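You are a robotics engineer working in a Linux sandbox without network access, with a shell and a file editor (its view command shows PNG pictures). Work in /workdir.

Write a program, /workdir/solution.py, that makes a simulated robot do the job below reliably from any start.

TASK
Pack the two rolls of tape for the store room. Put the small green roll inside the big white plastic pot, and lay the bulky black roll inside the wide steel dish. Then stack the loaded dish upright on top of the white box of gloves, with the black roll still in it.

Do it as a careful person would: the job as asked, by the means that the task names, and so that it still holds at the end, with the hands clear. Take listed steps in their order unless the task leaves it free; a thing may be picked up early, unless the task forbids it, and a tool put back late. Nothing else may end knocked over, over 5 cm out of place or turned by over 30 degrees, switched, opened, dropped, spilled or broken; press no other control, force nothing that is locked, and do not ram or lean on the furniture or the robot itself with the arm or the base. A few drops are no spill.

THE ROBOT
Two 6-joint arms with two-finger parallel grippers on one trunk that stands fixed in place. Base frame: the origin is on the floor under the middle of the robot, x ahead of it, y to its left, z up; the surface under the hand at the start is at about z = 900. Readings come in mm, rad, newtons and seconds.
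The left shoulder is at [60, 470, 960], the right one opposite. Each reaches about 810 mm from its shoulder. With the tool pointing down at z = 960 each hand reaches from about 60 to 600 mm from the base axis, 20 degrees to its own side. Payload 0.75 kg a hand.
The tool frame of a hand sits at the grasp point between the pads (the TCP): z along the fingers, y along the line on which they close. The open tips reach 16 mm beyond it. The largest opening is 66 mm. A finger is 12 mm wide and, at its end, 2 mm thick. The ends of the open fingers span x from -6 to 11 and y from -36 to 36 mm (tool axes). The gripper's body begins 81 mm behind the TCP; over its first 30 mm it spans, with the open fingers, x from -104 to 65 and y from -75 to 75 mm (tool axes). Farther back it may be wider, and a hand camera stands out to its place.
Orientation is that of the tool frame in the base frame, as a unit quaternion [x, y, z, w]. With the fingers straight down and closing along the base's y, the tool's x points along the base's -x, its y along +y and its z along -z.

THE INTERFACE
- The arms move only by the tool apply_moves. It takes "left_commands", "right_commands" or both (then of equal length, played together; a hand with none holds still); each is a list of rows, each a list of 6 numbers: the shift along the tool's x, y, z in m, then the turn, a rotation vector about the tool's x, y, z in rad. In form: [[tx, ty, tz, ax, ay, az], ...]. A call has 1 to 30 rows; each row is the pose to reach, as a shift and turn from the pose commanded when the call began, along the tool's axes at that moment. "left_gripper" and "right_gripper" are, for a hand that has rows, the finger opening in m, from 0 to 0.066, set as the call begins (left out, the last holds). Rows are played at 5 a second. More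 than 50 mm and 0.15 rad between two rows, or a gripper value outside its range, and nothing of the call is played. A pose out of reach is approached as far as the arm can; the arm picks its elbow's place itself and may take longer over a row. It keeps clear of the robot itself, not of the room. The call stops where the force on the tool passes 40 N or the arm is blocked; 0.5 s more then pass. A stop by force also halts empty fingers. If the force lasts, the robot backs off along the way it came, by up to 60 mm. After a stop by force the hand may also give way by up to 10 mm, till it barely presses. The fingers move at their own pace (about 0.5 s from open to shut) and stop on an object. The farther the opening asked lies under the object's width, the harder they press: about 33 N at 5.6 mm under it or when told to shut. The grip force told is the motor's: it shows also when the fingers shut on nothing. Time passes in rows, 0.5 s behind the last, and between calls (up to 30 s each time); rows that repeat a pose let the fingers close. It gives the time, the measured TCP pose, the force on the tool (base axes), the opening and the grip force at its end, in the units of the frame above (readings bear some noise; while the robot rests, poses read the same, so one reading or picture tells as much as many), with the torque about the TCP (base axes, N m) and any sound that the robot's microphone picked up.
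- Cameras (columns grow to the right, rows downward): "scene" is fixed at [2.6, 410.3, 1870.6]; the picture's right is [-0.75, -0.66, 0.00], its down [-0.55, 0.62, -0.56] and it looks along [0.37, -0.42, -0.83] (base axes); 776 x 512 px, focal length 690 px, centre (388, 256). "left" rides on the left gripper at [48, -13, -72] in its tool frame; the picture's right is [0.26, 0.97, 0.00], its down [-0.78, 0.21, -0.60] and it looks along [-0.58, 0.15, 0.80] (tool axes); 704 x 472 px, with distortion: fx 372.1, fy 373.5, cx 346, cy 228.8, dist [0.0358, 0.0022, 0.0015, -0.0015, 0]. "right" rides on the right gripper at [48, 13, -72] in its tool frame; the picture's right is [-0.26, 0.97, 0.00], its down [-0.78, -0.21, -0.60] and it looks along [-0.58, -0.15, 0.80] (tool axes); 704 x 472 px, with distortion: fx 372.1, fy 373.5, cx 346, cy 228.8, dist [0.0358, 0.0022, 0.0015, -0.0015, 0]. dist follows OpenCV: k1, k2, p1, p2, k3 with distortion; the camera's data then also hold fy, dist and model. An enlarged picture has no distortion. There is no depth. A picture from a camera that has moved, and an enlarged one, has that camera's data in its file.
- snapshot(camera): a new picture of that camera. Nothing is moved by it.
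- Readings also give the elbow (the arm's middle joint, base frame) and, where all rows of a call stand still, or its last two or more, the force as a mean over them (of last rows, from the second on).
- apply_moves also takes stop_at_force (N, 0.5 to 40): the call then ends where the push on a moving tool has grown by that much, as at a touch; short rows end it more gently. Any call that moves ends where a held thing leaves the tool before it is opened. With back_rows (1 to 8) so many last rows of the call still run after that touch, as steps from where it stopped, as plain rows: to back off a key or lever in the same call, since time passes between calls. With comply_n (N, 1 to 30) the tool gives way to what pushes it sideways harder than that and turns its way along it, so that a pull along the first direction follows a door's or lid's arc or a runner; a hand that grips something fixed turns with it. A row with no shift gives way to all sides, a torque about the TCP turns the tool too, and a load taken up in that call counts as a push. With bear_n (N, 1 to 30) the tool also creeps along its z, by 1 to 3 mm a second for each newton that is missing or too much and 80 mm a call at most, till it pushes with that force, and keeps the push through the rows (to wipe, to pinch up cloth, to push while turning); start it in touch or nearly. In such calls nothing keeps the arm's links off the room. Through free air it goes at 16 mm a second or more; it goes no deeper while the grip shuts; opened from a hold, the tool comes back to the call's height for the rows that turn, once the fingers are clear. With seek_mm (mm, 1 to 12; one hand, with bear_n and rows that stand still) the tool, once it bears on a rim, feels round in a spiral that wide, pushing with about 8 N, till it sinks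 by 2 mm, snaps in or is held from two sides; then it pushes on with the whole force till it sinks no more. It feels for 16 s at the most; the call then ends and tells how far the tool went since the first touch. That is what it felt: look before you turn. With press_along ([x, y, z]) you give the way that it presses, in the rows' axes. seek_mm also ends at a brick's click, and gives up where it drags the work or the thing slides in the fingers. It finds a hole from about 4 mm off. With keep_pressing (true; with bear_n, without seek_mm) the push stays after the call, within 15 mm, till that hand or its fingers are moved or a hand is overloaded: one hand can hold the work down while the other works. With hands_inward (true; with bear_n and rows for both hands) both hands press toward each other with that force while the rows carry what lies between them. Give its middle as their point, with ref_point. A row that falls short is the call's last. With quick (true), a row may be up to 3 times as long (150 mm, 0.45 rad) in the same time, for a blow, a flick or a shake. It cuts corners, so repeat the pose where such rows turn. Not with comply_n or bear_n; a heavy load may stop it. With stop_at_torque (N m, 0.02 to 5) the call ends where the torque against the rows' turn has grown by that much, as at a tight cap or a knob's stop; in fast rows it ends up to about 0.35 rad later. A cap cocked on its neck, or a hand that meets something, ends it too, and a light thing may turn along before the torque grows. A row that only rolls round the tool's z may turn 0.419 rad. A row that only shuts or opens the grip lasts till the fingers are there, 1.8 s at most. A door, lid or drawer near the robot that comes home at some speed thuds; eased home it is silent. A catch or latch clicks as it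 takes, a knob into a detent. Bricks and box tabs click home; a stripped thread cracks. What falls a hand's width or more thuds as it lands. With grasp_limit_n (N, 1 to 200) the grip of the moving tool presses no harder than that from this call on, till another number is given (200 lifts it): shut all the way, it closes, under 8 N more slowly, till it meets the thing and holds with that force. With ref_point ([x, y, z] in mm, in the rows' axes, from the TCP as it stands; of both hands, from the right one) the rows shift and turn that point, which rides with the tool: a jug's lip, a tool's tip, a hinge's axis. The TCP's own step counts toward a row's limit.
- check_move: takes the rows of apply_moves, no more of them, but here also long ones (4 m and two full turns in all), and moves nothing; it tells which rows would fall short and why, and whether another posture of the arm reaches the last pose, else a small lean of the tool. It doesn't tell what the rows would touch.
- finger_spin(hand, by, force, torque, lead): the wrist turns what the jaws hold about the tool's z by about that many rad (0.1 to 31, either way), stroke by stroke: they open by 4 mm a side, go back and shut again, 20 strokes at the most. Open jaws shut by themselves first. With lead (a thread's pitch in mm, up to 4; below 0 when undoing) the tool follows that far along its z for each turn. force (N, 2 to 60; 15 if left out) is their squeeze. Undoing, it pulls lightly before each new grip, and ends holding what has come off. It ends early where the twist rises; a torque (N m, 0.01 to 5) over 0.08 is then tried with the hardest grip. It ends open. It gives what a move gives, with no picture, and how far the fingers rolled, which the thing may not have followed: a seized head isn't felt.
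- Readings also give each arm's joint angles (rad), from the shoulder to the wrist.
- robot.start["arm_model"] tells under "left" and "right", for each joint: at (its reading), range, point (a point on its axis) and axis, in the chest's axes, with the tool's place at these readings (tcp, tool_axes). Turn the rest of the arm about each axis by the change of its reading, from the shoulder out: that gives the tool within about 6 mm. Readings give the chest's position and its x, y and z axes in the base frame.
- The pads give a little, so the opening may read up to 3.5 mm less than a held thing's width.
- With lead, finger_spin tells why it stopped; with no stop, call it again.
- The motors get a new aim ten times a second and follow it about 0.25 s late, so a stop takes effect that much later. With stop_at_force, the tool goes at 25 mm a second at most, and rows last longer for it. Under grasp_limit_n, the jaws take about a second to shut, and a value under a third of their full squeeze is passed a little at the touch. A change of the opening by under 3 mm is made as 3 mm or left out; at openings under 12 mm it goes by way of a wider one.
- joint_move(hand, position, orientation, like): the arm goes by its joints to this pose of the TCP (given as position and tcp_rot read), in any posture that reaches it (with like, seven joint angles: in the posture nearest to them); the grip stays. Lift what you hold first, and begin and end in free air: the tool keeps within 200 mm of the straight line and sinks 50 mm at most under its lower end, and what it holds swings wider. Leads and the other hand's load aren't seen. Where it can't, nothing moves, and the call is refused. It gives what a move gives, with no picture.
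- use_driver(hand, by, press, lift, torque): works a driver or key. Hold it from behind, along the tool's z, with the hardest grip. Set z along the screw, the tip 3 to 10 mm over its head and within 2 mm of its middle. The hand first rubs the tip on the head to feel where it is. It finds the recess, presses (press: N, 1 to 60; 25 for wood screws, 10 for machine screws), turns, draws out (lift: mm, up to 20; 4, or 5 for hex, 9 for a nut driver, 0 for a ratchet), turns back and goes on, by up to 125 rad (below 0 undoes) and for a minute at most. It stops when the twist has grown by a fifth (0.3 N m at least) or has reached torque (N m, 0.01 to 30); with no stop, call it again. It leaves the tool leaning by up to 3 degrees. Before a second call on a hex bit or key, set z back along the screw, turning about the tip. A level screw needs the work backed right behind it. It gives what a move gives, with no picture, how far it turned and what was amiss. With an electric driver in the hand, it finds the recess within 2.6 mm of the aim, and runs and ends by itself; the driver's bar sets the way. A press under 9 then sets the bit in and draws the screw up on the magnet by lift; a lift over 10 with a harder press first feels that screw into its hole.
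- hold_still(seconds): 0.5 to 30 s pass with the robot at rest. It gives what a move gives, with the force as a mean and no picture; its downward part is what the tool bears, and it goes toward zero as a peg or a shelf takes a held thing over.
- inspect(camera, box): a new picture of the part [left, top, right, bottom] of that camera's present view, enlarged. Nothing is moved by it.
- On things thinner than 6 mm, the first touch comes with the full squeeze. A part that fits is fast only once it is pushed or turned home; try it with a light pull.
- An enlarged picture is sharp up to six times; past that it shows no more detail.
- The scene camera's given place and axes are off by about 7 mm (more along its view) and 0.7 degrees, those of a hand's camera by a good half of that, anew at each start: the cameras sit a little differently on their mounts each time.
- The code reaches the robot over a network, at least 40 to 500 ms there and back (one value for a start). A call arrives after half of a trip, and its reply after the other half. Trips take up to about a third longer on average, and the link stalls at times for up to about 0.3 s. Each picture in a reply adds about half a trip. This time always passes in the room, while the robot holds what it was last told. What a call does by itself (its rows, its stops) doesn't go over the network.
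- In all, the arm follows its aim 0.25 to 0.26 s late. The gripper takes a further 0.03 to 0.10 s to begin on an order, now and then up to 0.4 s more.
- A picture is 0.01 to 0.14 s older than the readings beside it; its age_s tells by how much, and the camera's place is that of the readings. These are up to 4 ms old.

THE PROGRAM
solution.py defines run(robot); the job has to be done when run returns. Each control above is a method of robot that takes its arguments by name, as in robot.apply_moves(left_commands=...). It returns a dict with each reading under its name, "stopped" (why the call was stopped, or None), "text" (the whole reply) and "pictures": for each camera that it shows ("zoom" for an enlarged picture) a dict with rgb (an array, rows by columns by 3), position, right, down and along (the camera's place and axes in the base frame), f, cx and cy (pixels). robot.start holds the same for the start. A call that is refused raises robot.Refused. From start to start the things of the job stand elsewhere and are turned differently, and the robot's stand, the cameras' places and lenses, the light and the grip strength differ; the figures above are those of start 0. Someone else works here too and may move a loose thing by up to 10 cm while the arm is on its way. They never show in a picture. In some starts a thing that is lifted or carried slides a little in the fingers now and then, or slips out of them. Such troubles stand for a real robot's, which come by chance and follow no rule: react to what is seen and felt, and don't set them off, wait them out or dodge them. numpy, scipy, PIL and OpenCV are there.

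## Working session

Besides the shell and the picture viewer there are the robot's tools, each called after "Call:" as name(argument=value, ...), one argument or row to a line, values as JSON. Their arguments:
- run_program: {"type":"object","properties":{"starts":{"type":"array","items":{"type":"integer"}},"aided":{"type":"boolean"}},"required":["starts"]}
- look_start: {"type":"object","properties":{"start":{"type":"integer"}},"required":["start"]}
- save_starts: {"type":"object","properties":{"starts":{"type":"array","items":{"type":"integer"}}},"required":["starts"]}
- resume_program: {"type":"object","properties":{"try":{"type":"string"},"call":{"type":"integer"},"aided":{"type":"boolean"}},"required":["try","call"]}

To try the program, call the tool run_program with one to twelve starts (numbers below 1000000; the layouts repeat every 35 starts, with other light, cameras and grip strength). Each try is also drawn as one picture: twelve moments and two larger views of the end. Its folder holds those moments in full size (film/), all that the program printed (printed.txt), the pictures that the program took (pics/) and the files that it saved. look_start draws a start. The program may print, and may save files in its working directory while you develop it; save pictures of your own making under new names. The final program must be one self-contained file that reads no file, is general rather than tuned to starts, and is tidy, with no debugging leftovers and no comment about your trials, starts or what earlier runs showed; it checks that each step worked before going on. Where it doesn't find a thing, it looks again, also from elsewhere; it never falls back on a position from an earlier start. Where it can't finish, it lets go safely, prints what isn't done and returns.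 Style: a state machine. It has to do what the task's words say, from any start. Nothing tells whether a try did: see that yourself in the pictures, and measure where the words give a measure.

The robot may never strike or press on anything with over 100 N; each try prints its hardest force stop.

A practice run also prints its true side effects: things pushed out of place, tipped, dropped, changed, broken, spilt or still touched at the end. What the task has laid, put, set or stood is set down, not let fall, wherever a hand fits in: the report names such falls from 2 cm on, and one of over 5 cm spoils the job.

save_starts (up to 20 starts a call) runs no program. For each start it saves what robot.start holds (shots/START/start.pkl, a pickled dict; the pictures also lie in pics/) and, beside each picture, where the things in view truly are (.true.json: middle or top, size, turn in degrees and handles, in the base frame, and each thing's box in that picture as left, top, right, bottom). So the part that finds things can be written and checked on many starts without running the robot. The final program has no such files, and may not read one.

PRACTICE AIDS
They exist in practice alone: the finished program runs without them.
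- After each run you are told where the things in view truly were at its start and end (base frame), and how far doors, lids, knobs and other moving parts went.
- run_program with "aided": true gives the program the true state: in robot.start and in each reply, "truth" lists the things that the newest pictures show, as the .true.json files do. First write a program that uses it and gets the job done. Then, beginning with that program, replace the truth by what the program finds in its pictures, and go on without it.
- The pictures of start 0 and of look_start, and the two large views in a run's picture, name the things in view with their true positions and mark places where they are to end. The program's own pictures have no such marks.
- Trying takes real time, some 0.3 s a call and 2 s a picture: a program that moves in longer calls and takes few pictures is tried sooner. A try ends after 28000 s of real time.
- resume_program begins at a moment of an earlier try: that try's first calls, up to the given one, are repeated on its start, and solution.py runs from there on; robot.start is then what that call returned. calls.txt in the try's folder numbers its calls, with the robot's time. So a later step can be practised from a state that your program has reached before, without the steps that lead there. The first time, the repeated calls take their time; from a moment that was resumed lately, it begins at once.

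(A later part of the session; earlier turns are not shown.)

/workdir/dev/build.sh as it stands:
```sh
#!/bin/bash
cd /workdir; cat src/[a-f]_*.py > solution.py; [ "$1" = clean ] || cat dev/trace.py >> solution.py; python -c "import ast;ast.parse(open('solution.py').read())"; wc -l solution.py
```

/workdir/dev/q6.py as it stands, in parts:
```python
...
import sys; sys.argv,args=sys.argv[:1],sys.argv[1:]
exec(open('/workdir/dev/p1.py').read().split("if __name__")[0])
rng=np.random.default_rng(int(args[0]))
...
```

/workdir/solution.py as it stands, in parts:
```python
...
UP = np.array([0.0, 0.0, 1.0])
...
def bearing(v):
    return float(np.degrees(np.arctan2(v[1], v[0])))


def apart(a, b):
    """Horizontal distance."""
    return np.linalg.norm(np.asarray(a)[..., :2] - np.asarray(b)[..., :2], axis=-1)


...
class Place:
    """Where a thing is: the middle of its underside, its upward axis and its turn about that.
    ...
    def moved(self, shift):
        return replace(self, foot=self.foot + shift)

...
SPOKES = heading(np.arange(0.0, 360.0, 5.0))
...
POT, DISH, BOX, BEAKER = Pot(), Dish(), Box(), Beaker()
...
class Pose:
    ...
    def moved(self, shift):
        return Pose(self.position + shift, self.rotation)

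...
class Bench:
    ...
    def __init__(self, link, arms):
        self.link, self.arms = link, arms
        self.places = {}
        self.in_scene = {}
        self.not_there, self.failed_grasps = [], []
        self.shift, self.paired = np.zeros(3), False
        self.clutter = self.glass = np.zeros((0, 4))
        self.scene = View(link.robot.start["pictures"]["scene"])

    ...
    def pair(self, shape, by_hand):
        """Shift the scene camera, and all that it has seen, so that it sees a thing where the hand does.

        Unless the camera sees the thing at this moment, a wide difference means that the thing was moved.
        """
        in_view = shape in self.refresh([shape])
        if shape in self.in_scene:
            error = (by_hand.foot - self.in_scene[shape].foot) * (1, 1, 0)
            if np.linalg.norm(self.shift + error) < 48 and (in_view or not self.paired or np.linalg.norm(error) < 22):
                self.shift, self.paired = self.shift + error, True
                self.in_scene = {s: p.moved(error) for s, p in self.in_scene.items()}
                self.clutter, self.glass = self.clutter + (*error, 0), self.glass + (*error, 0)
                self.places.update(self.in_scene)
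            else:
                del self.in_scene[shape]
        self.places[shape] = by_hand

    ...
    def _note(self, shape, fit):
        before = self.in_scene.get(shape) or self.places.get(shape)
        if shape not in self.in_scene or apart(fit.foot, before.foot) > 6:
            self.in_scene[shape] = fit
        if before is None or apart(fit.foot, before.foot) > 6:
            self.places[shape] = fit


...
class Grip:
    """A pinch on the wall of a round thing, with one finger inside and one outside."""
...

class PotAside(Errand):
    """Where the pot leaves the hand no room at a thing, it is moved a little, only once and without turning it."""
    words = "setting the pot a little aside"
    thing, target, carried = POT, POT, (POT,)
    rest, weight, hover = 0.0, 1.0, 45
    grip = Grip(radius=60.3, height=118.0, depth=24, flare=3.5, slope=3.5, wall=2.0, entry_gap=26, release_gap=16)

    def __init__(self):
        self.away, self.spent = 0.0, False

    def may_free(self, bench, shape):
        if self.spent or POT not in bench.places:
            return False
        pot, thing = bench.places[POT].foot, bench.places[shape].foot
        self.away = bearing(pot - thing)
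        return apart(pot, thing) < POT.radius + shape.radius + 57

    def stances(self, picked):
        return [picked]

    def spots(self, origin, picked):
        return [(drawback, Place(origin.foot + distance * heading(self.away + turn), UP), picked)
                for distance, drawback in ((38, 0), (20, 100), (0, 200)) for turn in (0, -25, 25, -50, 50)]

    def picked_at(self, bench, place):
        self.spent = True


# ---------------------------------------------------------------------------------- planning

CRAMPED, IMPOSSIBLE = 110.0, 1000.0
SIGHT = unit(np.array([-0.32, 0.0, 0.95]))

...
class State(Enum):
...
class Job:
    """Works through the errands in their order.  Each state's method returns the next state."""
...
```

```bash
cd /workdir; head -90 runs/022_start1506/trace.txt | cut -c1-200
```

```text
[0] t0 SURVEY green roll left 
   scene black roll [ 308.7 -225.4  900. ] tilt0.0 q1.00 o1.00 s1.00  TRUE [297.0, -221.0] z900.0 t0
   scene dish [371.7 -15.8 900. ] tilt0.0 q0.79 o0.79 s1.00  TRUE [361.0, -14.0] z900.0 t0
   [4] zoom box of gloves [552.3  69.1 900. ] tilt0.0 q0.61 o0.61 s1.00
   scene box of gloves [552.3  69.1 900. ] tilt0.0 q0.61 o0.61 s1.00  TRUE [540.0, 70.0] z900.0 t0
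   scene pot [457.1 262.6 900. ] tilt0.0 q0.93 o0.93 s1.00  TRUE [446.0, 262.0] z900.0 t0
   scene green roll [607.7 308.  900. ] tilt0.0 q1.00 o1.00 s0.31  TRUE [596.0, 307.0] z900.0 t0
   glass [] [550.0, 400.0, 947.0]
[6] t0 PREVIEW green roll left 
   [8] hand green roll [593.6 309.2 896.9] tilt1.4 q0.92 o0.92 s1.00 near [607.7 308.  900. ]  TRUE [596.0, 307.0] z900.0 t0
   [10] hand green roll [602.1 303.1 901. ] tilt1.5 q0.98 o0.98 s1.00 near [593.7 304.6 898.8]  TRUE [596.0, 307.0] z900.0 t0
   [13] hand green roll [590.  308.4 897.4] tilt1.9 q0.84 o0.86 s1.00 near [597.1 304.3 899.1]  TRUE [596.0, 307.0] z900.0 t0
   glass [[550.2 396.4  37.  995. ]] [550.0, 400.0, 947.0]
   [15] search green roll none
   shift [-13.9  -4.    0. ]
   scene pot [411.8 308.7 900. ] tilt0.0 q0.96 o0.96 s0.76  TRUE [415.0, 311.0] z900.0 t0
[17] t30 PICK green roll left 
   plan 20 Stance(azimuth=285, side=-1, pitch=-24)
   [19] hand green roll [597.9 297.5 899.7] tilt1.8 q0.99 o0.99 s1.00 near [593.8 304.  900.2]  TRUE [596.0, 307.0] z900.0 t0
   [21] hand green roll [593.6 304.5 897.1] tilt0.4 q0.99 o0.99 s1.00 near [596.7 303.3 898.9]  TRUE [596.0, 307.0] z900.0 t0
   [23] hand green roll [601.  302.9 901.3] tilt1.0 q0.98 o0.98 s1.00 near [594.9 303.9 897.9]  TRUE [596.0, 307.0] z900.0 t0
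   plan 19 Stance(azimuth=285, side=-1, pitch=-24)
   [27] hand green roll [595.7 306.  901.9] tilt1.1 q0.99 o0.99 s0.93 near [597.7 303.5 899.4]  TRUE [596.0, 307.0] z900.0 t0
   [30] last green roll [597.  305.6 901.2] tilt0.1 q0.98 o0.98 s0.81 d [ 0.  -0.1 -0.4]
   feel False 940:1.7/6 931:0.5/6 931:-0.5/5 924:0.5/6 xy [ 0.6 -0. ]
   gap 14.0 grip 22 [603.3 281.5 923.1]
   hold gap 16.2 [599.8 282.1 943.1]  TRUE [594.0, 306.0] z916.0 t3  TRUE [415.0, 311.0] z900.0 t0
[37] t68 CARRY green roll left Stance(azimuth=285, side=-1, pitch=-24)
   glance [-25.   0.  30.]
   hold gap 13.2 [ 398.8  298.1 1123.7]  TRUE [387.0, 319.0] z1089.0 t19  TRUE [415.0, 311.0] z900.0 t0
[41] t74 AIM green roll left 
   [42] confirm pot [418.  309.3 900.5] tilt0.1 q0.65 o0.65 s0.35 aim [411.8 308.7 901.2] 28  TRUE [415.0, 311.0] z900.0 t0
   hold gap 13.2 [ 417.3  302.9 1099.7]  TRUE [406.0, 324.0] z1065.0 t19  TRUE [415.0, 311.0] z900.0 t0
[45] t78 SET_DOWN green roll left Stance(azimuth=285, side=-1, pitch=0)
   feel False 1074:0.4/7 1064:-2.8/7 1054:-2.4/7 1044:-1.6/7 1022:-3.6/5 1002:2.1/6 986:6.2/6 976:1.4/6 970:0.1/7 966:-1.0/2 962:0.9/6 xy [ 0.1 -0. ]
   hold gap 13.2 [423.6 301.5 962.6]  TRUE [412.0, 322.0] z928.0 t20  TRUE [415.0, 311.0] z900.0 t0
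   gap 21.3 grip 0 [423.7 301.7 962.5]
[59] t101 CHECK green roll left 
[61] t103 SURVEY green roll left 
   glass [[536.3 392.4  37.  995. ]] [550.0, 400.0, 947.0]
[63] t105 PREVIEW black roll right 
   [65] hand dish [360.  -15.4 898.9] tilt1.2 q0.94 o0.94 s0.97 near [357.8 -19.8 900. ]  TRUE [361.0, -14.0] z900.0 t0
   shift [-7.9  1.5  0. ]
[66] t112 PICK black roll right 
   plan 7 Stance(azimuth=165, side=-1, pitch=24)
   [68] hand black roll [ 300.4 -220.8  898.4] tilt1.3 q0.94 o0.94 s1.00 near [ 300.8 -223.9  900. ]  TRUE [297.0, -221.0] z900.0 t0
   plan 7 Stance(azimuth=180, side=-1, pitch=12)
   [72] hand black roll [ 297.3 -223.4  898.3] tilt0.4 q0.91 o1.00 s0.57 near [ 295.7 -219.8  898.5]  TRUE [297.0, -221.0] z900.0 t0
   [77] last black roll [ 297.5 -223.3  898.6] tilt0.0 q0.64 o1.00 s0.49 d [-0.3 -0.2  0. ]
   feel False 965:4.0/8 956:0.1/8 937:0.7/9 930:-0.5/7 xy [-0.9  1.1]
   gap 18.1 grip 22 [ 249.2 -227.1  928.3]
   hold gap 18.1 [ 248.6 -226.9  959.3]  TRUE [294.0, -225.0] z931.0 t0  TRUE [361.0, -14.0] z900.0 t0
[88] t139 CARRY black roll right Stance(azimuth=180, side=-1, pitch=12)
   glance [ 43.3 -25.    0. ]
   hold gap 18.1 [ 364.4  -55.2 1018.7]  TRUE [408.0, -42.0] z989.0 t3  TRUE [361.0, -14.0] z900.0 t0
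[92] t144 AIM black roll right 
   [93] confirm dish [364.3 -13.5 901.6] tilt0.1 q0.77 o0.77 s0.16 aim [363.8 -14.3 900.5] 28  TRUE [361.0, -14.0] z900.0 t0
   hold gap 18.1 [ 318.3  -29.4 1011. ]  TRUE [362.0, -16.0] z982.0 t1  TRUE [361.0, -14.0] z900.0 t0
[95] t147 SET_DOWN black roll right Stance(azimuth=195, side=-1, pitch=12)
   feel True 996:3.0/4 986:-2.0/5 977:1.2/4 971:1.8/4 965:-0.8/2 960:0.8/5 956:-0.7/5 953:0.2/4 950:-1.2/1 947:0.0/4 944:-1.3/5 941:1.8/9 941:1.1/8 938:4.1/10 938:4.1/10 xy [-0.1  0.3]
   hold gap 18.1 [318.5 -29.5 941.9]  TRUE [362.0, -16.0] z913.0 t2  TRUE [361.0, -14.0] z899.0 t1
   gap 28.1 grip 0 [318.5 -29.5 941.9]
[113] t170 CHECK black roll right 
   [116] hand black roll [362.1 -14.4 913. ] tilt0.7 q0.99 o0.99 s1.00 near [363.8 -14.3 914.5]  TRUE [362.0, -16.0] z914.0 t0
   [116] confirm dish [360.6 -11.9 899. ] tilt0.8 q0.90 o0.90 s0.63 aim [362.  -14.3 899. ] 8  TRUE [361.0, -14.0] z900.0 t0
[116] t174 SURVEY black roll right 
   scene black roll [369. -18. 913.] tilt0.0 q0.72 o0.72 s1.00  TRUE [362.0, -16.0] z914.0 t0
   glass [[542.3 397.9  37.  995. ]] [550.0, 400.0, 947.0]
[119] t177 PREVIEW dish left 
   [122] hand box of gloves [547.4  72.1 897.4] tilt4.7 q0.92 o0.92 s0.75 near [544.4  70.6 900. ]  TRUE [540.0, 70.0] z900.0 t0
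   [124] hand box of gloves [526.8  70.1 895.2] tilt2.0 q0.86 o0.86 s0.79 near [529.   70.4 895.3]  TRUE [540.0, 70.0] z900.0 t0
   [126] hand box of gloves [532.9  65.2 894.2] tilt0.0 q0.93 o0.93 s0.71 near [533.7  68.9 896.4]  TRUE [540.0, 70.0] z900.0 t0
   shift [-19.4  -3.8   0. ]
[127] t193 PICK dish left 
   plan 0 Stance(azimuth=120, side=-1, pitch=0)
   [129] hand black roll [356.6 -17.4 913.8] tilt1.1 q0.98 o0.98 s1.00 near [357.6 -23.4 912.9]  TRUE [362.0, -16.0] z914.0 t0
   [129] confirm dish [354.8 -16.  900.1] tilt1.1 q0.90 o0.90 s0.38 aim [356.3 -17.4 899.9] 8  TRUE [361.0, -14.0] z900.0 t0
   [131] hand black roll [362.3 -18.3 913.4] tilt0.6 q1.00 o1.00 s1.00 near [360.3 -17.  913.6]  TRUE [362.0, -16.0] z914.0 t0
   [131] confirm dish [360.9 -16.4 899.5] tilt0.6 q0.91 o0.91 s0.47 aim [362.3 -18.4 899.4] 8  TRUE [361.0, -14.0] z900.0 t0
   [134] hand black roll [362.3 -22.1 914. ] tilt0.9 q0.99 o0.99 s0.87 near [361.1 -17.  913. ]  TRUE [362.0, -16.0] z914.0 t0
   [134] confirm dish [360.8 -20.1 900.2] tilt0.8 q1.00 o1.00 s0.59 aim [362.4 -22.3 900. ] 8  TRUE [361.0, -14.0] z900.0 t0
   [135] search box of gloves none
   [136] zoom pot [ 755.7 -379.3  900. ] tilt0.0 q0.35 o0.36 s0.46
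   [137] zoom pot [ 634.2 -548.9  900. ] tilt0.0 q0.34 o0.34 s1.00
   [138] zoom pot [496.1 373.9 900. ] tilt0.0 q0.34 o0.34 s0.70
   [138] search pot none
   plan 0 Stance(azimuth=120, side=1, pitch=0)
   [141] hand black roll [358.  -18.8 913. ] tilt0.8 q1.00 o1.00 s0.35 near [361.3 -19.5 913.2]  TRUE [362.0, -16.0] z914.0 t0
   [141] confirm dish [357.  -16.8 899.1] tilt0.8 q0.90 o0.90 s0.22 aim [356.3 -16.6 899. ] 4  TRUE [361.0, -14.0] z900.0 t0
   [145] last black roll [358.3 -18.7 913.5] tilt0.8 q0.99 o0.99 s0.43 d [0.3 0.1 0.5]
```

```bash
cd /workdir; cat > dev/inj_pot.py <<'E'

CRAMPED=-1
def _mf(self,bench,shape):
    if self.spent or POT not in bench.places: return False
    self.away=bearing(bench.places[POT].foot-bench.places[shape].foot); return True
PotAside.may_free=_mf
_oc=Job.check
def _chk(self):
    _oc(self); return State.FINISH
Job.check=_chk
E
dev/build.sh; cat dev/inj_pot.py >> solution.py
```

```text
1944 solution.py
```

Call:
run_program(
  starts=[1,18,23,16],
  aided=true,
)

```text
start 1: the program ran to its end; ended at 158 s after 103 calls; force stops 0; side effects: none; picture: runs/023_start1/film.png
truly, at the start (base frame, mm): insulating tape middle [596.0, 307.0, 909.0], turned 6.0 degrees; waste water pot middle [446.0, 262.0, 965.0], turned -7.0 degrees; duct tape middle [297.0, -221.0, 924.0], turned -43.0 degrees; parts dish top [361.0, -14.0, 914.0], turned 124.0 degrees; steel parts dish middle [361.0, -14.0, 921.0], turned 124.0 degrees; box of nitrile gloves middle [540.0, 70.0, 933.0], turned -90.0 degrees; coarse filter middle [565.0, -455.0, 950.0], turned -99.0 degrees; beaker middle [550.0, 400.0, 947.0], turned -90.0 degrees; absolute filter middle [545.0, -360.0, 950.0], turned -86.0 degrees; salt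 pot middle [570.0, 510.0, 930.0], turned -90.0 degrees; weighing dish middle [530.0, 615.0, 912.0], turned -90.0 degrees; clogged filter middle [570.0, -270.0, 950.0], turned -77.0 degrees; flask of salt water middle [690.0, 390.0, 972.0], turned -90.0 degrees; memory card middle [530.0, -180.0, 902.0], turned -78.0 degrees
truly, at the end (base frame, mm): insulating tape middle [398.0, 255.0, 913.0], turned -14.0 degrees; waste water pot middle [408.0, 243.0, 965.0], turned -15.0 degrees; duct tape middle [297.0, -221.0, 924.0], turned -43.0 degrees; parts dish top [361.0, -14.0, 914.0], turned 124.0 degrees; steel parts dish middle [361.0, -14.0, 921.0], turned 124.0 degrees; box of nitrile gloves middle [540.0, 70.0, 933.0], turned -90.0 degrees; coarse filter middle [565.0, -455.0, 950.0], turned -99.0 degrees; absolute filter middle [545.0, -360.0, 950.0], turned -86.0 degrees; beaker middle [550.0, 400.0, 947.0], turned -90.0 degrees; salt pot middle [570.0, 510.0, 930.0], turned -90.0 degrees; weighing dish middle [530.0, 615.0, 912.0], turned -90.0 degrees; clogged filter middle [570.0, -270.0, 950.0], turned -77.0 degrees
truly, parts that move: generator head turns from 0 (shut) to 100 (open) degrees: -0 at the start, -0 to -0 on the way, -0 at the end; generator switch turns from -12 (shut) to 12 (open) degrees: -12 at the start, -12 to -12 on the way, -12 at the end; cleaner spray trigger turns from 0 (shut) to 20 (open) degrees: -0 at the start, -0 to -0 on the way, -0 at the end
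Not done: laying the black roll inside the dish; stacking the loaded dish on the box of gloves.

start 18: the program ran to its end; ended at 191 s after 100 calls; force stops 0; side effects: none; picture: runs/023_start18/film.png
truly, at the start (base frame, mm): insulating tape middle [575.0, 187.0, 909.0], turned 6.0 degrees; waste water pot middle [416.0, 174.0, 965.0], turned -117.0 degrees; duct tape middle [437.0, -277.0, 924.0], turned -151.0 degrees; parts dish top [337.0, -93.0, 914.0], turned -176.0 degrees; steel parts dish middle [337.0, -93.0, 921.0], turned -176.0 degrees; box of nitrile gloves middle [590.0, 20.0, 933.0], turned -90.0 degrees; absolute filter middle [595.0, -410.0, 950.0], turned -86.0 degrees; coarse filter middle [615.0, -505.0, 950.0], turned -99.0 degrees; weighing dish middle [580.0, 565.0, 912.0], turned -90.0 degrees; beaker middle [600.0, 350.0, 947.0], turned -90.0 degrees; salt pot middle [620.0, 460.0, 930.0], turned -90.0 degrees; clogged filter middle [620.0, -320.0, 950.0], turned -77.0 degrees; spare jar middle [480.0, 800.0, 939.0], turned -90.0 degrees; memory card middle [580.0, -230.0, 902.0], turned -78.0 degrees
truly, at the end (base frame, mm): insulating tape middle [395.0, 178.0, 913.0], turned -32.0 degrees; waste water pot middle [378.0, 172.0, 965.0], turned -118.0 degrees; duct tape middle [437.0, -277.0, 924.0], turned -151.0 degrees; parts dish top [337.0, -93.0, 914.0], turned -176.0 degrees; steel parts dish middle [337.0, -93.0, 921.0], turned -176.0 degrees; box of nitrile gloves middle [590.0, 20.0, 933.0], turned -90.0 degrees; weighing dish middle [580.0, 565.0, 912.0], turned -90.0 degrees; beaker middle [600.0, 350.0, 947.0], turned -90.0 degrees; salt pot middle [620.0, 460.0, 930.0], turned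 -90.0 degrees; spare jar middle [480.0, 800.0, 939.0], turned -90.0 degrees
truly, parts that move: generator switch turns from -12 (shut) to 12 (open) degrees: -12 at the start, -12 to -12 on the way, -12 at the end; generator head turns from 0 (shut) to 100 (open) degrees: -0 at the start, -0 to -0 on the way, -0 at the end; cleaner spray trigger turns from 0 (shut) to 20 (open) degrees: -0 at the start, -0 to -0 on the way, -0 at the end; top drawer slides from 0 (shut) to 475 (open) mm: 0 at the start, 0 to 0 on the way, 0 at the end
Not done: laying the black roll inside the dish; stacking the loaded dish on the box of gloves.

start 23: the program ran to its end; ended at 154 s after 102 calls; force stops 0; side effects: none; picture: runs/023_start23/film.png
truly, at the start (base frame, mm): insulating tape middle [549.0, 147.0, 909.0], turned 35.0 degrees; waste water pot middle [353.0, 157.0, 965.0], turned -55.0 degrees; duct tape middle [332.0, -366.0, 924.0], turned 169.0 degrees; parts dish top [362.0, -165.0, 914.0], turned 42.0 degrees; steel parts dish middle [362.0, -165.0, 921.0], turned 42.0 degrees; box of nitrile gloves middle [540.0, -30.0, 933.0], turned -90.0 degrees; weighing dish middle [530.0, 515.0, 912.0], turned -90.0 degrees; salt pot middle [570.0, 410.0, 930.0], turned -90.0 degrees; beaker middle [550.0, 300.0, 947.0], turned -90.0 degrees; spare jar middle [430.0, 750.0, 939.0], turned -90.0 degrees; memory card middle [530.0, -280.0, 902.0], turned -78.0 degrees; stirring spoon middle [590.0, 660.0, 907.0], turned -83.0 degrees; clogged filter middle [570.0, -370.0, 950.0], turned -77.0 degrees; rubber stamp middle [630.0, -140.0, 939.0], turned -90.0 degrees
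truly, at the end (base frame, mm): insulating tape middle [348.0, 206.0, 913.0], turned 25.0 degrees; waste water pot middle [336.0, 193.0, 965.0], turned -45.0 degrees; duct tape middle [332.0, -366.0, 924.0], turned 169.0 degrees; parts dish top [362.0, -165.0, 914.0], turned 42.0 degrees; steel parts dish middle [362.0, -165.0, 921.0], turned 42.0 degrees; box of nitrile gloves middle [540.0, -30.0, 933.0], turned -90.0 degrees; absolute filter middle [545.0, -460.0, 950.0], turned -86.0 degrees; spare jar middle [430.0, 750.0, 939.0], turned -90.0 degrees; coarse filter middle [565.0, -555.0, 950.0], turned -99.0 degrees; clogged filter middle [570.0, -370.0, 950.0], turned -77.0 degrees; memory card middle [530.0, -280.0, 902.0], turned -78.0 degrees; weighing dish middle [530.0, 515.0, 912.0], turned -90.0 degrees; stirring spoon middle [590.0, 660.0, 907.0], turned -83.0 degrees
truly, parts that move: cleaner spray trigger turns from 0 (shut) to 20 (open) degrees: -0 at the start, -0 to -0 on the way, -0 at the end; generator switch turns from -12 (shut) to 12 (open) degrees: -12 at the start, -12 to -12 on the way, -12 at the end; generator head turns from 0 (shut) to 100 (open) degrees: -0 at the start, -0 to -0 on the way, -0 at the end
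Not done: laying the black roll inside the dish; stacking the loaded dish on the box of gloves.

start 16: the program ran to its end; ended at 168 s after 117 calls; force stops 0; side effects: waste jug was pushed out of place; picture: runs/023_start16/film.png
truly, at the start (base frame, mm): insulating tape middle [464.0, 148.0, 909.0], turned -167.0 degrees; waste water pot middle [334.0, 199.0, 965.0], turned 114.0 degrees; duct tape middle [352.0, -282.0, 924.0], turned -91.0 degrees; parts dish top [361.0, -22.0, 914.0], turned -134.0 degrees; steel parts dish middle [361.0, -22.0, 921.0], turned -134.0 degrees; box of nitrile gloves middle [590.0, 20.0, 933.0], turned -90.0 degrees; absolute filter middle [595.0, -410.0, 950.0], turned -86.0 degrees; coarse filter middle [615.0, -505.0, 950.0], turned -99.0 degrees; weighing dish middle [580.0, 565.0, 912.0], turned -90.0 degrees; beaker middle [600.0, 350.0, 947.0], turned -90.0 degrees; salt pot middle [620.0, 460.0, 930.0], turned -90.0 degrees; clogged filter middle [620.0, -320.0, 950.0], turned -77.0 degrees; spare jar middle [480.0, 800.0, 939.0], turned -90.0 degrees; memory card middle [580.0, -230.0, 902.0], turned -78.0 degrees
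truly, at the end (base frame, mm): insulating tape middle [371.0, 264.0, 913.0], turned -167.0 degrees; waste water pot middle [368.0, 250.0, 965.0], turned 119.0 degrees; duct tape middle [352.0, -282.0, 924.0], turned -91.0 degrees; parts dish top [361.0, -22.0, 914.0], turned -134.0 degrees; steel parts dish middle [361.0, -22.0, 921.0], turned -134.0 degrees; box of nitrile gloves middle [590.0, 20.0, 933.0], turned -90.0 degrees; weighing dish middle [580.0, 565.0, 912.0], turned -90.0 degrees; beaker middle [600.0, 350.0, 947.0], turned -90.0 degrees; salt pot middle [620.0, 460.0, 930.0], turned -90.0 degrees; spare jar middle [480.0, 800.0, 939.0], turned -90.0 degrees
truly, parts that move: generator switch turns from -12 (shut) to 12 (open) degrees: -12 at the start, -12 to -12 on the way, -12 at the end; cleaner spray trigger turns from 0 (shut) to 20 (open) degrees: -0 at the start, -0 to -0 on the way, -0 at the end; generator head turns from 0 (shut) to 100 (open) degrees: -0 at the start, -0 to -0 on the way, -0 at the end; top drawer slides from 0 (shut) to 475 (open) mm: 0 at the start, 0 to 0 on the way, 0 at the end
While setting the pot a little aside: the pot is no longer under the hand.
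Not done: laying the black roll inside the dish; stacking the loaded dish on the box of gloves.
```

```bash
cd /workdir; for s in 1 18 23 16; do echo == $s; sed -n '/PICK pot/,/PREVIEW green/p' runs/023_start$s/trace.txt | cut -c1-190; done
```

```text
== 1
[13] t19 PICK pot left 
   plan 0 Stance(azimuth=150, side=1, pitch=0)
   [15] hand pot [445.3 259.3 899.9] tilt0.8 q0.78 o0.78 s1.00 near [446.3 258.5 900. ]  TRUE [446.0, 262.0] z900.0 t0
   plan 0 Stance(azimuth=150, side=-1, pitch=0)
   [21] hand pot [443.6 257.3 902. ] tilt0.9 q0.80 o0.80 s0.53 near [449.1 258.6 900.4]  TRUE [446.0, 262.0] z900.0 t0
   [26] last pot [445.7 258.9 902. ] tilt0.1 q0.79 o0.79 s0.38 d [-0.1 -0.3 -0.4]
   feel False 1051:5.9/7 1042:0.3/5 1031:4.7/4 1024:5.0/6 xy [-0.7  0.4]
   gap 2.2 grip 28 [ 391.4  286.6 1022.8]
   hold gap 2.2 [ 391.   286.9 1056.9]  TRUE [440.0, 258.0] z931.0 t2  TRUE [440.0, 258.0] z931.0 t2
[34] t57 PUT_BACK pot left 
   hold gap 2.2 [ 358.9  274.6 1065.5]  TRUE [407.0, 246.0] z938.0 t2  TRUE [407.0, 246.0] z938.0 t2
   feel True 1054:-0.0/6 1050:0.5/6 1046:1.2/6 1042:-0.3/5 1038:3.2/6 1034:4.3/7 1030:2.2/6 1026:0.2/7 1022:1.2/8 1018:4.2/20 xy [ 1.5 -0.8]
   gap 16.3 grip 0 [ 356.2  276.1 1017.8]
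[48] t76 SURVEY pot left 
   scene pot [406.2 241.8 900. ] tilt0.0 q0.86 o0.86 s1.00  TRUE [406.0, 245.0] z900.0 t0
   glass [[552.3 395.8  37.  995. ]] [550.0, 400.0, 947.0]
[52] t82 PREVIEW green roll left 
== 18
[15] t27 PICK pot left 
   plan 1 Stance(azimuth=135, side=-1, pitch=0)
   [17] hand pot [416.8 178.6 899.1] tilt1.2 q0.67 o0.67 s1.00 near [421.3 182.1 900. ]  TRUE [416.0, 174.0] z900.0 t0
   plan 1 Stance(azimuth=105, side=-1, pitch=0)
   [21] hand pot [421.1 181.7 900.6] tilt1.5 q0.90 o0.90 s0.62 near [421.4 175.1 900.3]  TRUE [416.0, 174.0] z900.0 t0
   [23] last pot [420.7 177.5 902.7] tilt0.1 q0.83 o0.83 s0.43 d [0.2 0.4 0.7]
   feel False 1051:-1.6/6 1042:-1.3/5 1031:-1.0/4 1024:2.7/0 xy [ 0.3 -0.1]
   gap 2.1 grip 25 [ 400.9  235.3 1023.4]
   hold gap 2.1 [ 400.6  235.5 1059.8]  TRUE [414.0, 177.0] z934.0 t1  TRUE [414.0, 177.0] z934.0 t1
[31] t58 PUT_BACK pot left 
   hold gap 2.1 [ 367.9  229.4 1060.1]  TRUE [380.0, 171.0] z931.0 t2  TRUE [380.0, 171.0] z931.0 t2
   feel True 1054:0.3/3 1050:-0.7/5 1046:2.9/-1 1042:2.2/-1 1038:2.3/4 1034:4.0/5 1030:1.2/-1 1026:1.0/5 1022:1.8/7 1018:5.5/21 xy [0.8 0.2]
   gap 16.2 grip 0 [ 363.1  231.6 1016.8]
[45] t82 SURVEY pot left 
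   scene pot [384. 180. 900.] tilt0.0 q0.84 o0.84 s1.00  TRUE [378.0, 172.0] z900.0 t0
   glass [[607.8 381.6  37.  995. ]] [600.0, 350.0, 947.0]
[50] t91 PREVIEW green roll left 
== 23
[15] t24 PICK pot left 
   plan 0 Stance(azimuth=105, side=1, pitch=0)
   [17] hand pot [354.  147.7 902. ] tilt1.0 q0.68 o0.68 s0.93 near [348.4 150.4 900. ]  TRUE [353.0, 157.0] z900.0 t0
   plan 0 Stance(azimuth=120, side=1, pitch=0)
   [21] hand pot [353.2 155.7 897.6] tilt0.1 q0.88 o0.88 s0.36 near [355.5 152.  902.3]  TRUE [353.0, 157.0] z900.0 t0
   [27] last pot [353.5 155.2 897.7] tilt0.1 q0.58 o0.66 s0.19 d [ 0.3 -0.5  0.1]
   feel False 1047:4.9/5 1038:0.8/5 1027:6.0/7 1020:5.4/7 xy [-0.7  0.3]
   gap 2.9 grip 22 [ 326.3  209.4 1018.5]
   hold gap 2.9 [ 324.3  211.2 1047.3]  TRUE [358.0, 166.0] z928.0 t1  TRUE [358.0, 166.0] z928.0 t1
[35] t54 PUT_BACK pot left 
   hold gap 2.9 [ 305.5  235.1 1063.3]  TRUE [338.0, 189.0] z944.0 t0  TRUE [338.0, 189.0] z944.0 t0
   feel True 1050:1.2/6 1046:2.0/6 1042:4.6/5 1038:3.1/6 1034:-0.3/6 1030:1.6/7 1026:-0.1/7 1022:-0.8/7 1018:0.9/17 xy [ 0.9 -0.4]
   gap 15.8 grip 0 [ 302.7  240.1 1017.3]
[48] t70 SURVEY pot left 
   scene pot [332.6 186.5 900. ] tilt0.0 q0.85 o0.85 s1.00  TRUE [338.0, 193.0] z900.0 t0
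   glass [[546.7 294.1  37.  995. ]] [550.0, 300.0, 947.0]
[52] t74 PREVIEW green roll left 
== 16
[14] t21 PICK pot left 
   plan 0 Stance(azimuth=75, side=1, pitch=0)
   [16] hand pot [336.4 200.6 900. ] tilt0.3 q0.76 o0.76 s0.93 near [334.4 200.7 900. ]  TRUE [334.0, 199.0] z900.0 t0
   plan 0 Stance(azimuth=75, side=1, pitch=0)
   [20] hand pot [310.8 220.4 905.9] tilt6.4 q0.36 o0.36 s0.40 near [337.9 200.6 900.3]  TRUE [392.0, 227.0] z900.0 t0
While setting the pot a little aside: the pot is no longer under the hand.
[20] t32 RECOVER pot left 
[21] t36 SURVEY pot left 
   scene pot [392.7 228.1 900. ] tilt0.0 q0.82 o0.82 s1.00  TRUE [392.0, 227.0] z900.0 t0
   glass [[600.6 348.8  37.  995. ]] [600.0, 350.0, 947.0]
[24] t39 PREVIEW green roll left 
[31] t50 PICK pot left 
   plan 0 Stance(azimuth=105, side=1, pitch=0)
   [33] hand pot [390.3 229.2 899.2] tilt1.0 q0.69 o0.69 s0.96 near [395.7 227.7 900. ]  TRUE [392.0, 227.0] z900.0 t0
   plan 0 Stance(azimuth=105, side=1, pitch=0)
   [37] hand pot [396.2 223.4 896.5] tilt3.0 q0.76 o0.84 s0.36 near [395.2 228.6 900.3]  TRUE [392.0, 227.0] z900.0 t0
   [43] last pot [396.1 223.5 895.4] tilt3.0 q0.48 o0.53 s0.24 d [-0.1  0.1 -1.1]
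   feel False 1042:4.3/5 1033:3.1/7 1022:5.5/8 1015:0.3/7 xy [ 0.2 -0.9]
   gap 2.2 grip 26 [ 384.8  288.4 1014.7]
   hold gap 2.2 [ 383.1  289.2 1043.8]  TRUE [392.0, 228.0] z927.0 t2  TRUE [392.0, 228.0] z927.0 t2
[50] t80 PUT_BACK pot left 
   hold gap 2.2 [ 362.   308.9 1063.7]  TRUE [372.0, 249.0] z947.0 t1  TRUE [372.0, 249.0] z947.0 t1
   feel True 1049:-0.8/7 1045:1.4/6 1041:-1.4/5 1037:1.6/-1 1033:1.4/6 1029:3.9/6 1025:2.9/5 1021:0.9/8 1017:-0.1/5 1013:3.2/18 xy [ 0.7 -0.9]
   gap 16.2 grip 0 [ 358.1  311.2 1012.2]
[64] t98 SURVEY pot left 
   scene pot [372.  250.7 900. ] tilt0.0 q0.83 o0.83 s1.00  TRUE [368.0, 250.0] z900.0 t0
   glass [[603.6 348.5  37.  995. ]] [600.0, 350.0, 947.0]
[68] t101 PREVIEW green roll left 
```

```bash
cd /workdir; python - <<'E'
import sys; sys.path.insert(0,'/workdir/dev'); from sub import *
a=open(P).read(); i=a.index("class PotAside"); j=a.index("# ---------------------------------------------------------------------------------- planning")
open(P,'w').write(a[:i]+'''class PotAside(Errand):
    """A pot that leaves the hand no room at a thing is set back where it first stood, or a little beside that.

    This is done only once, and without turning the pot.
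    """
    words = "setting the pot aside"
    thing, target, carried = POT, POT, (POT,)
    rest, weight, hover = 0.0, 1.0, 45
    grip = Grip(radius=60.3, height=118.0, depth=24, flare=3.5, slope=3.5, wall=2.0, entry_gap=26, release_gap=16)

    def __init__(self):
        self.crowded = self.home = None

    def may_free(self, bench, shape):
        self.crowded = bench.places[shape].foot
        return (self.home is None and POT in bench.places
                and apart(bench.places[POT].foot, self.crowded) < POT.radius + shape.radius + 57)

    def stances(self, picked):
        return [picked]

    def picked_at(self, bench, place):
        shift = (bench.first_seen.get(POT, place).foot - place.foot) * (1, 1, 0)
        self.home = place.foot + shift * (np.linalg.norm(shift) > 25)

    def spots(self, origin, picked):
        feet = [self.home + distance * spoke for distance in (0, 18, 35) for spoke in SPOKES[::6]]
        return [(3 * max(190 - apart(foot, self.crowded), 0) + apart(foot, self.home), Place(foot, UP), picked)
                for foot in feet]


'''+a[j:])
sub(B,'''        self.in_scene = {}
''','''        self.in_scene, self.first_seen = {}, {}
''')
sub(B,'''                self.in_scene = {s: p.moved(error) for s, p in self.in_scene.items()}
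''','''                self.in_scene, self.first_seen = ({s: p.moved(error) for s, p in places.items()}
                                                  for places in (self.in_scene, self.first_seen))
''')
sub(B,'''        before = self.in_scene.get(shape) or self.places.get(shape)
''','''        self.first_seen.setdefault(shape, fit)
        before = self.in_scene.get(shape) or self.places.get(shape)
''')
E
cat > dev/inj_pot.py <<'E'

CRAMPED=-1
_omf=PotAside.may_free
def _mf(self,bench,shape):
    _omf(self,bench,shape); return self.home is None
PotAside.may_free=_mf
_opb=Job.put_back
def _pb(self):
    _opb(self); return State.FINISH
Job.put_back=_pb
E
dev/build.sh; cat dev/inj_pot.py >> solution.py
```

```text
1949 solution.py
```

Call:
run_program(
  starts=[16,1506,51,13,4,25],
  aided=true,
)

```text
start 16: the program ran to its end; ended at 69 s after 49 calls; force stops 0; side effects: none; picture: runs/024_start16/film.png
truly, at the start (base frame, mm): insulating tape middle [464.0, 148.0, 909.0], turned -167.0 degrees; waste water pot middle [334.0, 199.0, 965.0], turned 114.0 degrees; duct tape middle [352.0, -282.0, 924.0], turned -91.0 degrees; parts dish top [361.0, -22.0, 914.0], turned -134.0 degrees; steel parts dish middle [361.0, -22.0, 921.0], turned -134.0 degrees; box of nitrile gloves middle [590.0, 20.0, 933.0], turned -90.0 degrees; absolute filter middle [595.0, -410.0, 950.0], turned -86.0 degrees; coarse filter middle [615.0, -505.0, 950.0], turned -99.0 degrees; weighing dish middle [580.0, 565.0, 912.0], turned -90.0 degrees; beaker middle [600.0, 350.0, 947.0], turned -90.0 degrees; salt pot middle [620.0, 460.0, 930.0], turned -90.0 degrees; clogged filter middle [620.0, -320.0, 950.0], turned -77.0 degrees; spare jar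 middle [480.0, 800.0, 939.0], turned -90.0 degrees; memory card middle [580.0, -230.0, 902.0], turned -78.0 degrees
truly, at the end (base frame, mm): insulating tape middle [464.0, 148.0, 909.0], turned -167.0 degrees; waste water pot middle [318.0, 230.0, 965.0], turned 115.0 degrees; duct tape middle [352.0, -282.0, 924.0], turned -91.0 degrees; parts dish top [361.0, -22.0, 914.0], turned -134.0 degrees; steel parts dish middle [361.0, -22.0, 921.0], turned -134.0 degrees; box of nitrile gloves middle [590.0, 20.0, 933.0], turned -90.0 degrees; weighing dish middle [580.0, 565.0, 912.0], turned -90.0 degrees; beaker middle [600.0, 350.0, 947.0], turned -90.0 degrees; salt pot middle [620.0, 460.0, 930.0], turned -90.0 degrees; spare jar middle [480.0, 800.0, 939.0], turned -90.0 degrees
truly, parts that move: generator switch turns from -12 (shut) to 12 (open) degrees: -12 at the start, -12 to -12 on the way, -12 at the end; cleaner spray trigger turns from 0 (shut) to 20 (open) degrees: -0 at the start, -0 to -0 on the way, -0 at the end; generator head turns from 0 (shut) to 100 (open) degrees: -0 at the start, -0 to -0 on the way, -0 at the end
Not done: putting the green roll inside the pot; laying the black roll inside the dish; stacking the loaded dish on the box of gloves.

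start 1506: the program ran to its end; ended at 114 s after 62 calls; force stops 0; side effects: none; picture: runs/024_start1506/film.png
truly, at the start (base frame, mm): insulating tape middle [596.0, 307.0, 909.0], turned 6.0 degrees; waste water pot middle [446.0, 262.0, 965.0], turned -7.0 degrees; duct tape middle [297.0, -221.0, 924.0], turned -43.0 degrees; parts dish top [361.0, -14.0, 914.0], turned 124.0 degrees; steel parts dish middle [361.0, -14.0, 921.0], turned 124.0 degrees; box of nitrile gloves middle [540.0, 70.0, 933.0], turned -90.0 degrees; coarse filter middle [565.0, -455.0, 950.0], turned -99.0 degrees; beaker middle [550.0, 400.0, 947.0], turned -90.0 degrees; absolute filter middle [545.0, -360.0, 950.0], turned -86.0 degrees; salt pot middle [570.0, 510.0, 930.0], turned -90.0 degrees; weighing dish middle [530.0, 615.0, 912.0], turned -90.0 degrees; clogged filter middle [570.0, -270.0, 950.0], turned -77.0 degrees; flask of salt water middle [690.0, 390.0, 972.0], turned -90.0 degrees; memory card middle [530.0, -180.0, 902.0], turned -78.0 degrees
truly, at the end (base frame, mm): insulating tape middle [596.0, 307.0, 909.0], turned 6.0 degrees; waste water pot middle [412.0, 240.0, 965.0], turned -16.0 degrees; duct tape middle [297.0, -221.0, 924.0], turned -43.0 degrees; parts dish top [361.0, -14.0, 914.0], turned 124.0 degrees; steel parts dish middle [361.0, -14.0, 921.0], turned 124.0 degrees; box of nitrile gloves middle [540.0, 70.0, 933.0], turned -90.0 degrees; beaker middle [550.0, 400.0, 947.0], turned -90.0 degrees; coarse filter middle [565.0, -455.0, 950.0], turned -99.0 degrees; absolute filter middle [545.0, -360.0, 950.0], turned -86.0 degrees; clogged filter middle [570.0, -270.0, 950.0], turned -77.0 degrees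; flask of salt water middle [690.0, 390.0, 972.0], turned -90.0 degrees
truly, parts that move: lab balance tare button slides from 0 (shut) to 2 (open) mm: -0 at the start, -0 to -0 on the way, -0 at the end; generator head turns from 0 (shut) to 100 (open) degrees: -0 at the start, -0 to -0 on the way, -0 at the end; generator switch turns from -12 (shut) to 12 (open) degrees: -12 at the start, -12 to -12 on the way, -12 at the end; lab balance side door slides from 0 (shut) to 108 (open) mm: 0 at the start, 0 to 0 on the way, 0 at the end; cleaner spray trigger turns from 0 (shut) to 20 (open) degrees: -0 at the start, -0 to -0 on the way, -0 at the end
Not done: putting the green roll inside the pot; laying the black roll inside the dish; stacking the loaded dish on the box of gloves.

start 51: the program ran to its end; ended at 97 s after 60 calls; force stops 0; side effects: none; picture: runs/024_start51/film.png
truly, at the start (base frame, mm): insulating tape middle [464.0, 148.0, 909.0], turned -167.0 degrees; waste water pot middle [334.0, 199.0, 965.0], turned 114.0 degrees; duct tape middle [352.0, -282.0, 924.0], turned -91.0 degrees; parts dish top [361.0, -22.0, 914.0], turned -134.0 degrees; steel parts dish middle [361.0, -22.0, 921.0], turned -134.0 degrees; box of nitrile gloves middle [590.0, 20.0, 933.0], turned -90.0 degrees; absolute filter middle [595.0, -410.0, 950.0], turned -86.0 degrees; coarse filter middle [615.0, -505.0, 950.0], turned -99.0 degrees; weighing dish middle [580.0, 565.0, 912.0], turned -90.0 degrees; beaker middle [600.0, 350.0, 947.0], turned -90.0 degrees; salt pot middle [620.0, 460.0, 930.0], turned -90.0 degrees; clogged filter middle [620.0, -320.0, 950.0], turned -77.0 degrees; spare jar middle [480.0, 800.0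, 939.0], turned -90.0 degrees; memory card middle [580.0, -230.0, 902.0], turned -78.0 degrees
truly, at the end (base frame, mm): insulating tape middle [464.0, 148.0, 909.0], turned -167.0 degrees; waste water pot middle [318.0, 228.0, 965.0], turned 115.0 degrees; duct tape middle [352.0, -282.0, 924.0], turned -91.0 degrees; parts dish top [361.0, -22.0, 914.0], turned -134.0 degrees; steel parts dish middle [361.0, -22.0, 921.0], turned -134.0 degrees; box of nitrile gloves middle [590.0, 20.0, 933.0], turned -90.0 degrees; absolute filter middle [595.0, -410.0, 950.0], turned -86.0 degrees; coarse filter middle [615.0, -505.0, 950.0], turned -99.0 degrees; weighing dish middle [580.0, 565.0, 912.0], turned -90.0 degrees; beaker middle [600.0, 350.0, 947.0], turned -90.0 degrees; salt pot middle [620.0, 460.0, 930.0], turned -90.0 degrees; clogged filter middle [620.0, -320.0, 950.0], turned -77.0 degrees; memory card middle [580.0, -230.0, 902.0], turned -78.0 degrees
truly, parts that move: generator switch turns from -12 (shut) to 12 (open) degrees: -12 at the start, -12 to -12 on the way, -12 at the end; generator head turns from 0 (shut) to 100 (open) degrees: -0 at the start, -0 to -0 on the way, -0 at the end; cleaner spray trigger turns from 0 (shut) to 20 (open) degrees: -0 at the start, -0 to -0 on the way, -0 at the end
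Not done: putting the green roll inside the pot; laying the black roll inside the dish; stacking the loaded dish on the box of gloves.

start 13: the program ran to its end; ended at 97 s after 63 calls; force stops 0; side effects: none; picture: runs/024_start13/film.png
truly, at the start (base frame, mm): insulating tape middle [528.0, 178.0, 909.0], turned 162.0 degrees; waste water pot middle [346.0, 124.0, 965.0], turned 60.0 degrees; duct tape middle [293.0, -243.0, 924.0], turned 88.0 degrees; parts dish top [361.0, -70.0, 914.0], turned -111.0 degrees; steel parts dish middle [361.0, -70.0, 921.0], turned -111.0 degrees; box of nitrile gloves middle [540.0, -30.0, 933.0], turned -90.0 degrees; absolute filter middle [545.0, -460.0, 950.0], turned -86.0 degrees; weighing dish middle [530.0, 515.0, 912.0], turned -90.0 degrees; coarse filter middle [565.0, -555.0, 950.0], turned -99.0 degrees; clogged filter middle [570.0, -370.0, 950.0], turned -77.0 degrees; salt pot middle [570.0, 410.0, 930.0], turned -90.0 degrees; beaker middle [550.0, 300.0, 947.0], turned -90.0 degrees; spare jar middle [430.0, 750.0, 939.0], turned -90.0 degrees; memory card middle [530.0, -280.0, 902.0], turned -78.0 degrees; stirring spoon middle [590.0, 660.0, 907.0], turned -83.0 degrees
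truly, at the end (base frame, mm): insulating tape middle [528.0, 178.0, 909.0], turned 162.0 degrees; waste water pot middle [351.0, 129.0, 965.0], turned 66.0 degrees; duct tape middle [293.0, -243.0, 924.0], turned 88.0 degrees; parts dish top [361.0, -70.0, 914.0], turned -111.0 degrees; steel parts dish middle [361.0, -70.0, 921.0], turned -111.0 degrees; box of nitrile gloves middle [540.0, -30.0, 933.0], turned -90.0 degrees; absolute filter middle [545.0, -460.0, 950.0], turned -86.0 degrees; weighing dish middle [530.0, 515.0, 912.0], turned -90.0 degrees; coarse filter middle [565.0, -555.0, 950.0], turned -99.0 degrees; clogged filter middle [570.0, -370.0, 950.0], turned -77.0 degrees; salt pot middle [570.0, 410.0, 930.0], turned -90.0 degrees; beaker middle [550.0, 300.0, 947.0], turned -90.0 degrees; spare jar middle [430.0, 750.0, 939.0], turned -90.0 degrees; memory card middle [530.0, -280.0, 902.0], turned -78.0 degrees; stirring spoon middle [590.0, 660.0, 907.0], turned -83.0 degrees
truly, parts that move: generator switch turns from -12 (shut) to 12 (open) degrees: -12 at the start, -12 to -12 on the way, -12 at the end; generator head turns from 0 (shut) to 100 (open) degrees: -0 at the start, -0 to -0 on the way, -0 at the end; lab balance tare button slides from 0 (shut) to 2 (open) mm: -0 at the start, -0 to -0 on the way, -0 at the end
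Not done: putting the green roll inside the pot; laying the black roll inside the dish; stacking the loaded dish on the box of gloves.

start 4: the program ran to its end; ended at 69 s after 45 calls; force stops 0; side effects: none; picture: runs/024_start4/film.png
truly, at the start (base frame, mm): insulating tape middle [609.0, 161.0, 909.0], turned -177.0 degrees; waste water pot middle [354.0, 132.0, 965.0], turned -168.0 degrees; duct tape middle [333.0, -289.0, 924.0], turned -162.0 degrees; parts dish top [367.0, -104.0, 914.0], turned 93.0 degrees; steel parts dish middle [367.0, -104.0, 921.0], turned 93.0 degrees; box of nitrile gloves middle [540.0, -30.0, 933.0], turned -90.0 degrees; absolute filter middle [545.0, -460.0, 950.0], turned -86.0 degrees; weighing dish middle [530.0, 515.0, 912.0], turned -90.0 degrees; coarse filter middle [565.0, -555.0, 950.0], turned -99.0 degrees; clogged filter middle [570.0, -370.0, 950.0], turned -77.0 degrees; salt pot middle [570.0, 410.0, 930.0], turned -90.0 degrees; beaker middle [550.0, 300.0, 947.0], turned -90.0 degrees; spare jar middle [430.0, 750.0, 939.0], turned -90.0 degrees; memory card middle [530.0, -280.0, 902.0], turned -78.0 degrees; stirring spoon middle [590.0, 660.0, 907.0], turned -83.0 degrees
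truly, at the end (base frame, mm): insulating tape middle [609.0, 161.0, 909.0], turned -177.0 degrees; waste water pot middle [356.0, 135.0, 965.0], turned -165.0 degrees; duct tape middle [333.0, -289.0, 924.0], turned -162.0 degrees; parts dish top [367.0, -104.0, 914.0], turned 93.0 degrees; steel parts dish middle [367.0, -104.0, 921.0], turned 93.0 degrees; box of nitrile gloves middle [540.0, -30.0, 933.0], turned -90.0 degrees; absolute filter middle [545.0, -460.0, 950.0], turned -86.0 degrees; weighing dish middle [530.0, 515.0, 912.0], turned -90.0 degrees; coarse filter middle [565.0, -555.0, 950.0], turned -99.0 degrees; clogged filter middle [570.0, -370.0, 950.0], turned -77.0 degrees; salt pot middle [570.0, 410.0, 930.0], turned -90.0 degrees; beaker middle [550.0, 300.0, 947.0], turned -90.0 degrees; spare jar middle [430.0, 750.0, 939.0], turned -90.0 degrees; memory card middle [530.0, -280.0, 902.0], turned -78.0 degrees; stirring spoon middle [590.0, 660.0, 907.0], turned -83.0 degrees
truly, parts that move: cleaner spray trigger turns from 0 (shut) to 20 (open) degrees: -0 at the start, -0 to -0 on the way, -0 at the end; generator switch turns from -12 (shut) to 12 (open) degrees: -12 at the start, -12 to -12 on the way, -12 at the end
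Not done: putting the green roll inside the pot; laying the black roll inside the dish; stacking the loaded dish on the box of gloves.

start 25: the program ran to its end; ended at 73 s after 50 calls; force stops 0; side effects: none; picture: runs/024_start25/film.png
truly, at the start (base frame, mm): insulating tape middle [642.0, 291.0, 909.0], turned -143.0 degrees; waste water pot middle [417.0, 314.0, 965.0], turned 105.0 degrees; duct tape middle [418.0, -268.0, 924.0], turned -52.0 degrees; parts dish top [372.0, 46.0, 914.0], turned 105.0 degrees; steel parts dish middle [372.0, 46.0, 921.0], turned 105.0 degrees; box of nitrile gloves middle [581.0, 112.0, 933.0], turned -96.0 degrees; beaker middle [600.0, 450.0, 947.0], turned -90.0 degrees; coarse filter middle [615.0, -405.0, 950.0], turned -99.0 degrees; absolute filter middle [595.0, -310.0, 950.0], turned -86.0 degrees; salt pot middle [620.0, 560.0, 930.0], turned -90.0 degrees; weighing dish middle [580.0, 665.0, 912.0], turned -90.0 degrees
truly, at the end (base frame, mm): insulating tape middle [642.0, 291.0, 909.0], turned -143.0 degrees; waste water pot middle [425.0, 309.0, 965.0], turned 113.0 degrees; duct tape middle [418.0, -268.0, 924.0], turned -52.0 degrees; parts dish top [372.0, 46.0, 914.0], turned 105.0 degrees; steel parts dish middle [372.0, 46.0, 921.0], turned 105.0 degrees; box of nitrile gloves middle [581.0, 112.0, 933.0], turned -96.0 degrees; coarse filter middle [615.0, -405.0, 950.0], turned -99.0 degrees; absolute filter middle [595.0, -310.0, 950.0], turned -86.0 degrees; weighing dish middle [580.0, 665.0, 912.0], turned -90.0 degrees
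truly, parts that move: generator switch turns from -12 (shut) to 12 (open) degrees: -12 at the start, -12 to -12 on the way, -12 at the end; generator head turns from 0 (shut) to 100 (open) degrees: -0 at the start, -0 to -0 on the way, -0 at the end; cleaner spray trigger turns from 0 (shut) to 20 (open) degrees: -0 at the start, -0 to -0 on the way, -0 at the end
Not done: putting the green roll inside the pot; laying the black roll inside the dish; stacking the loaded dish on the box of gloves.
```

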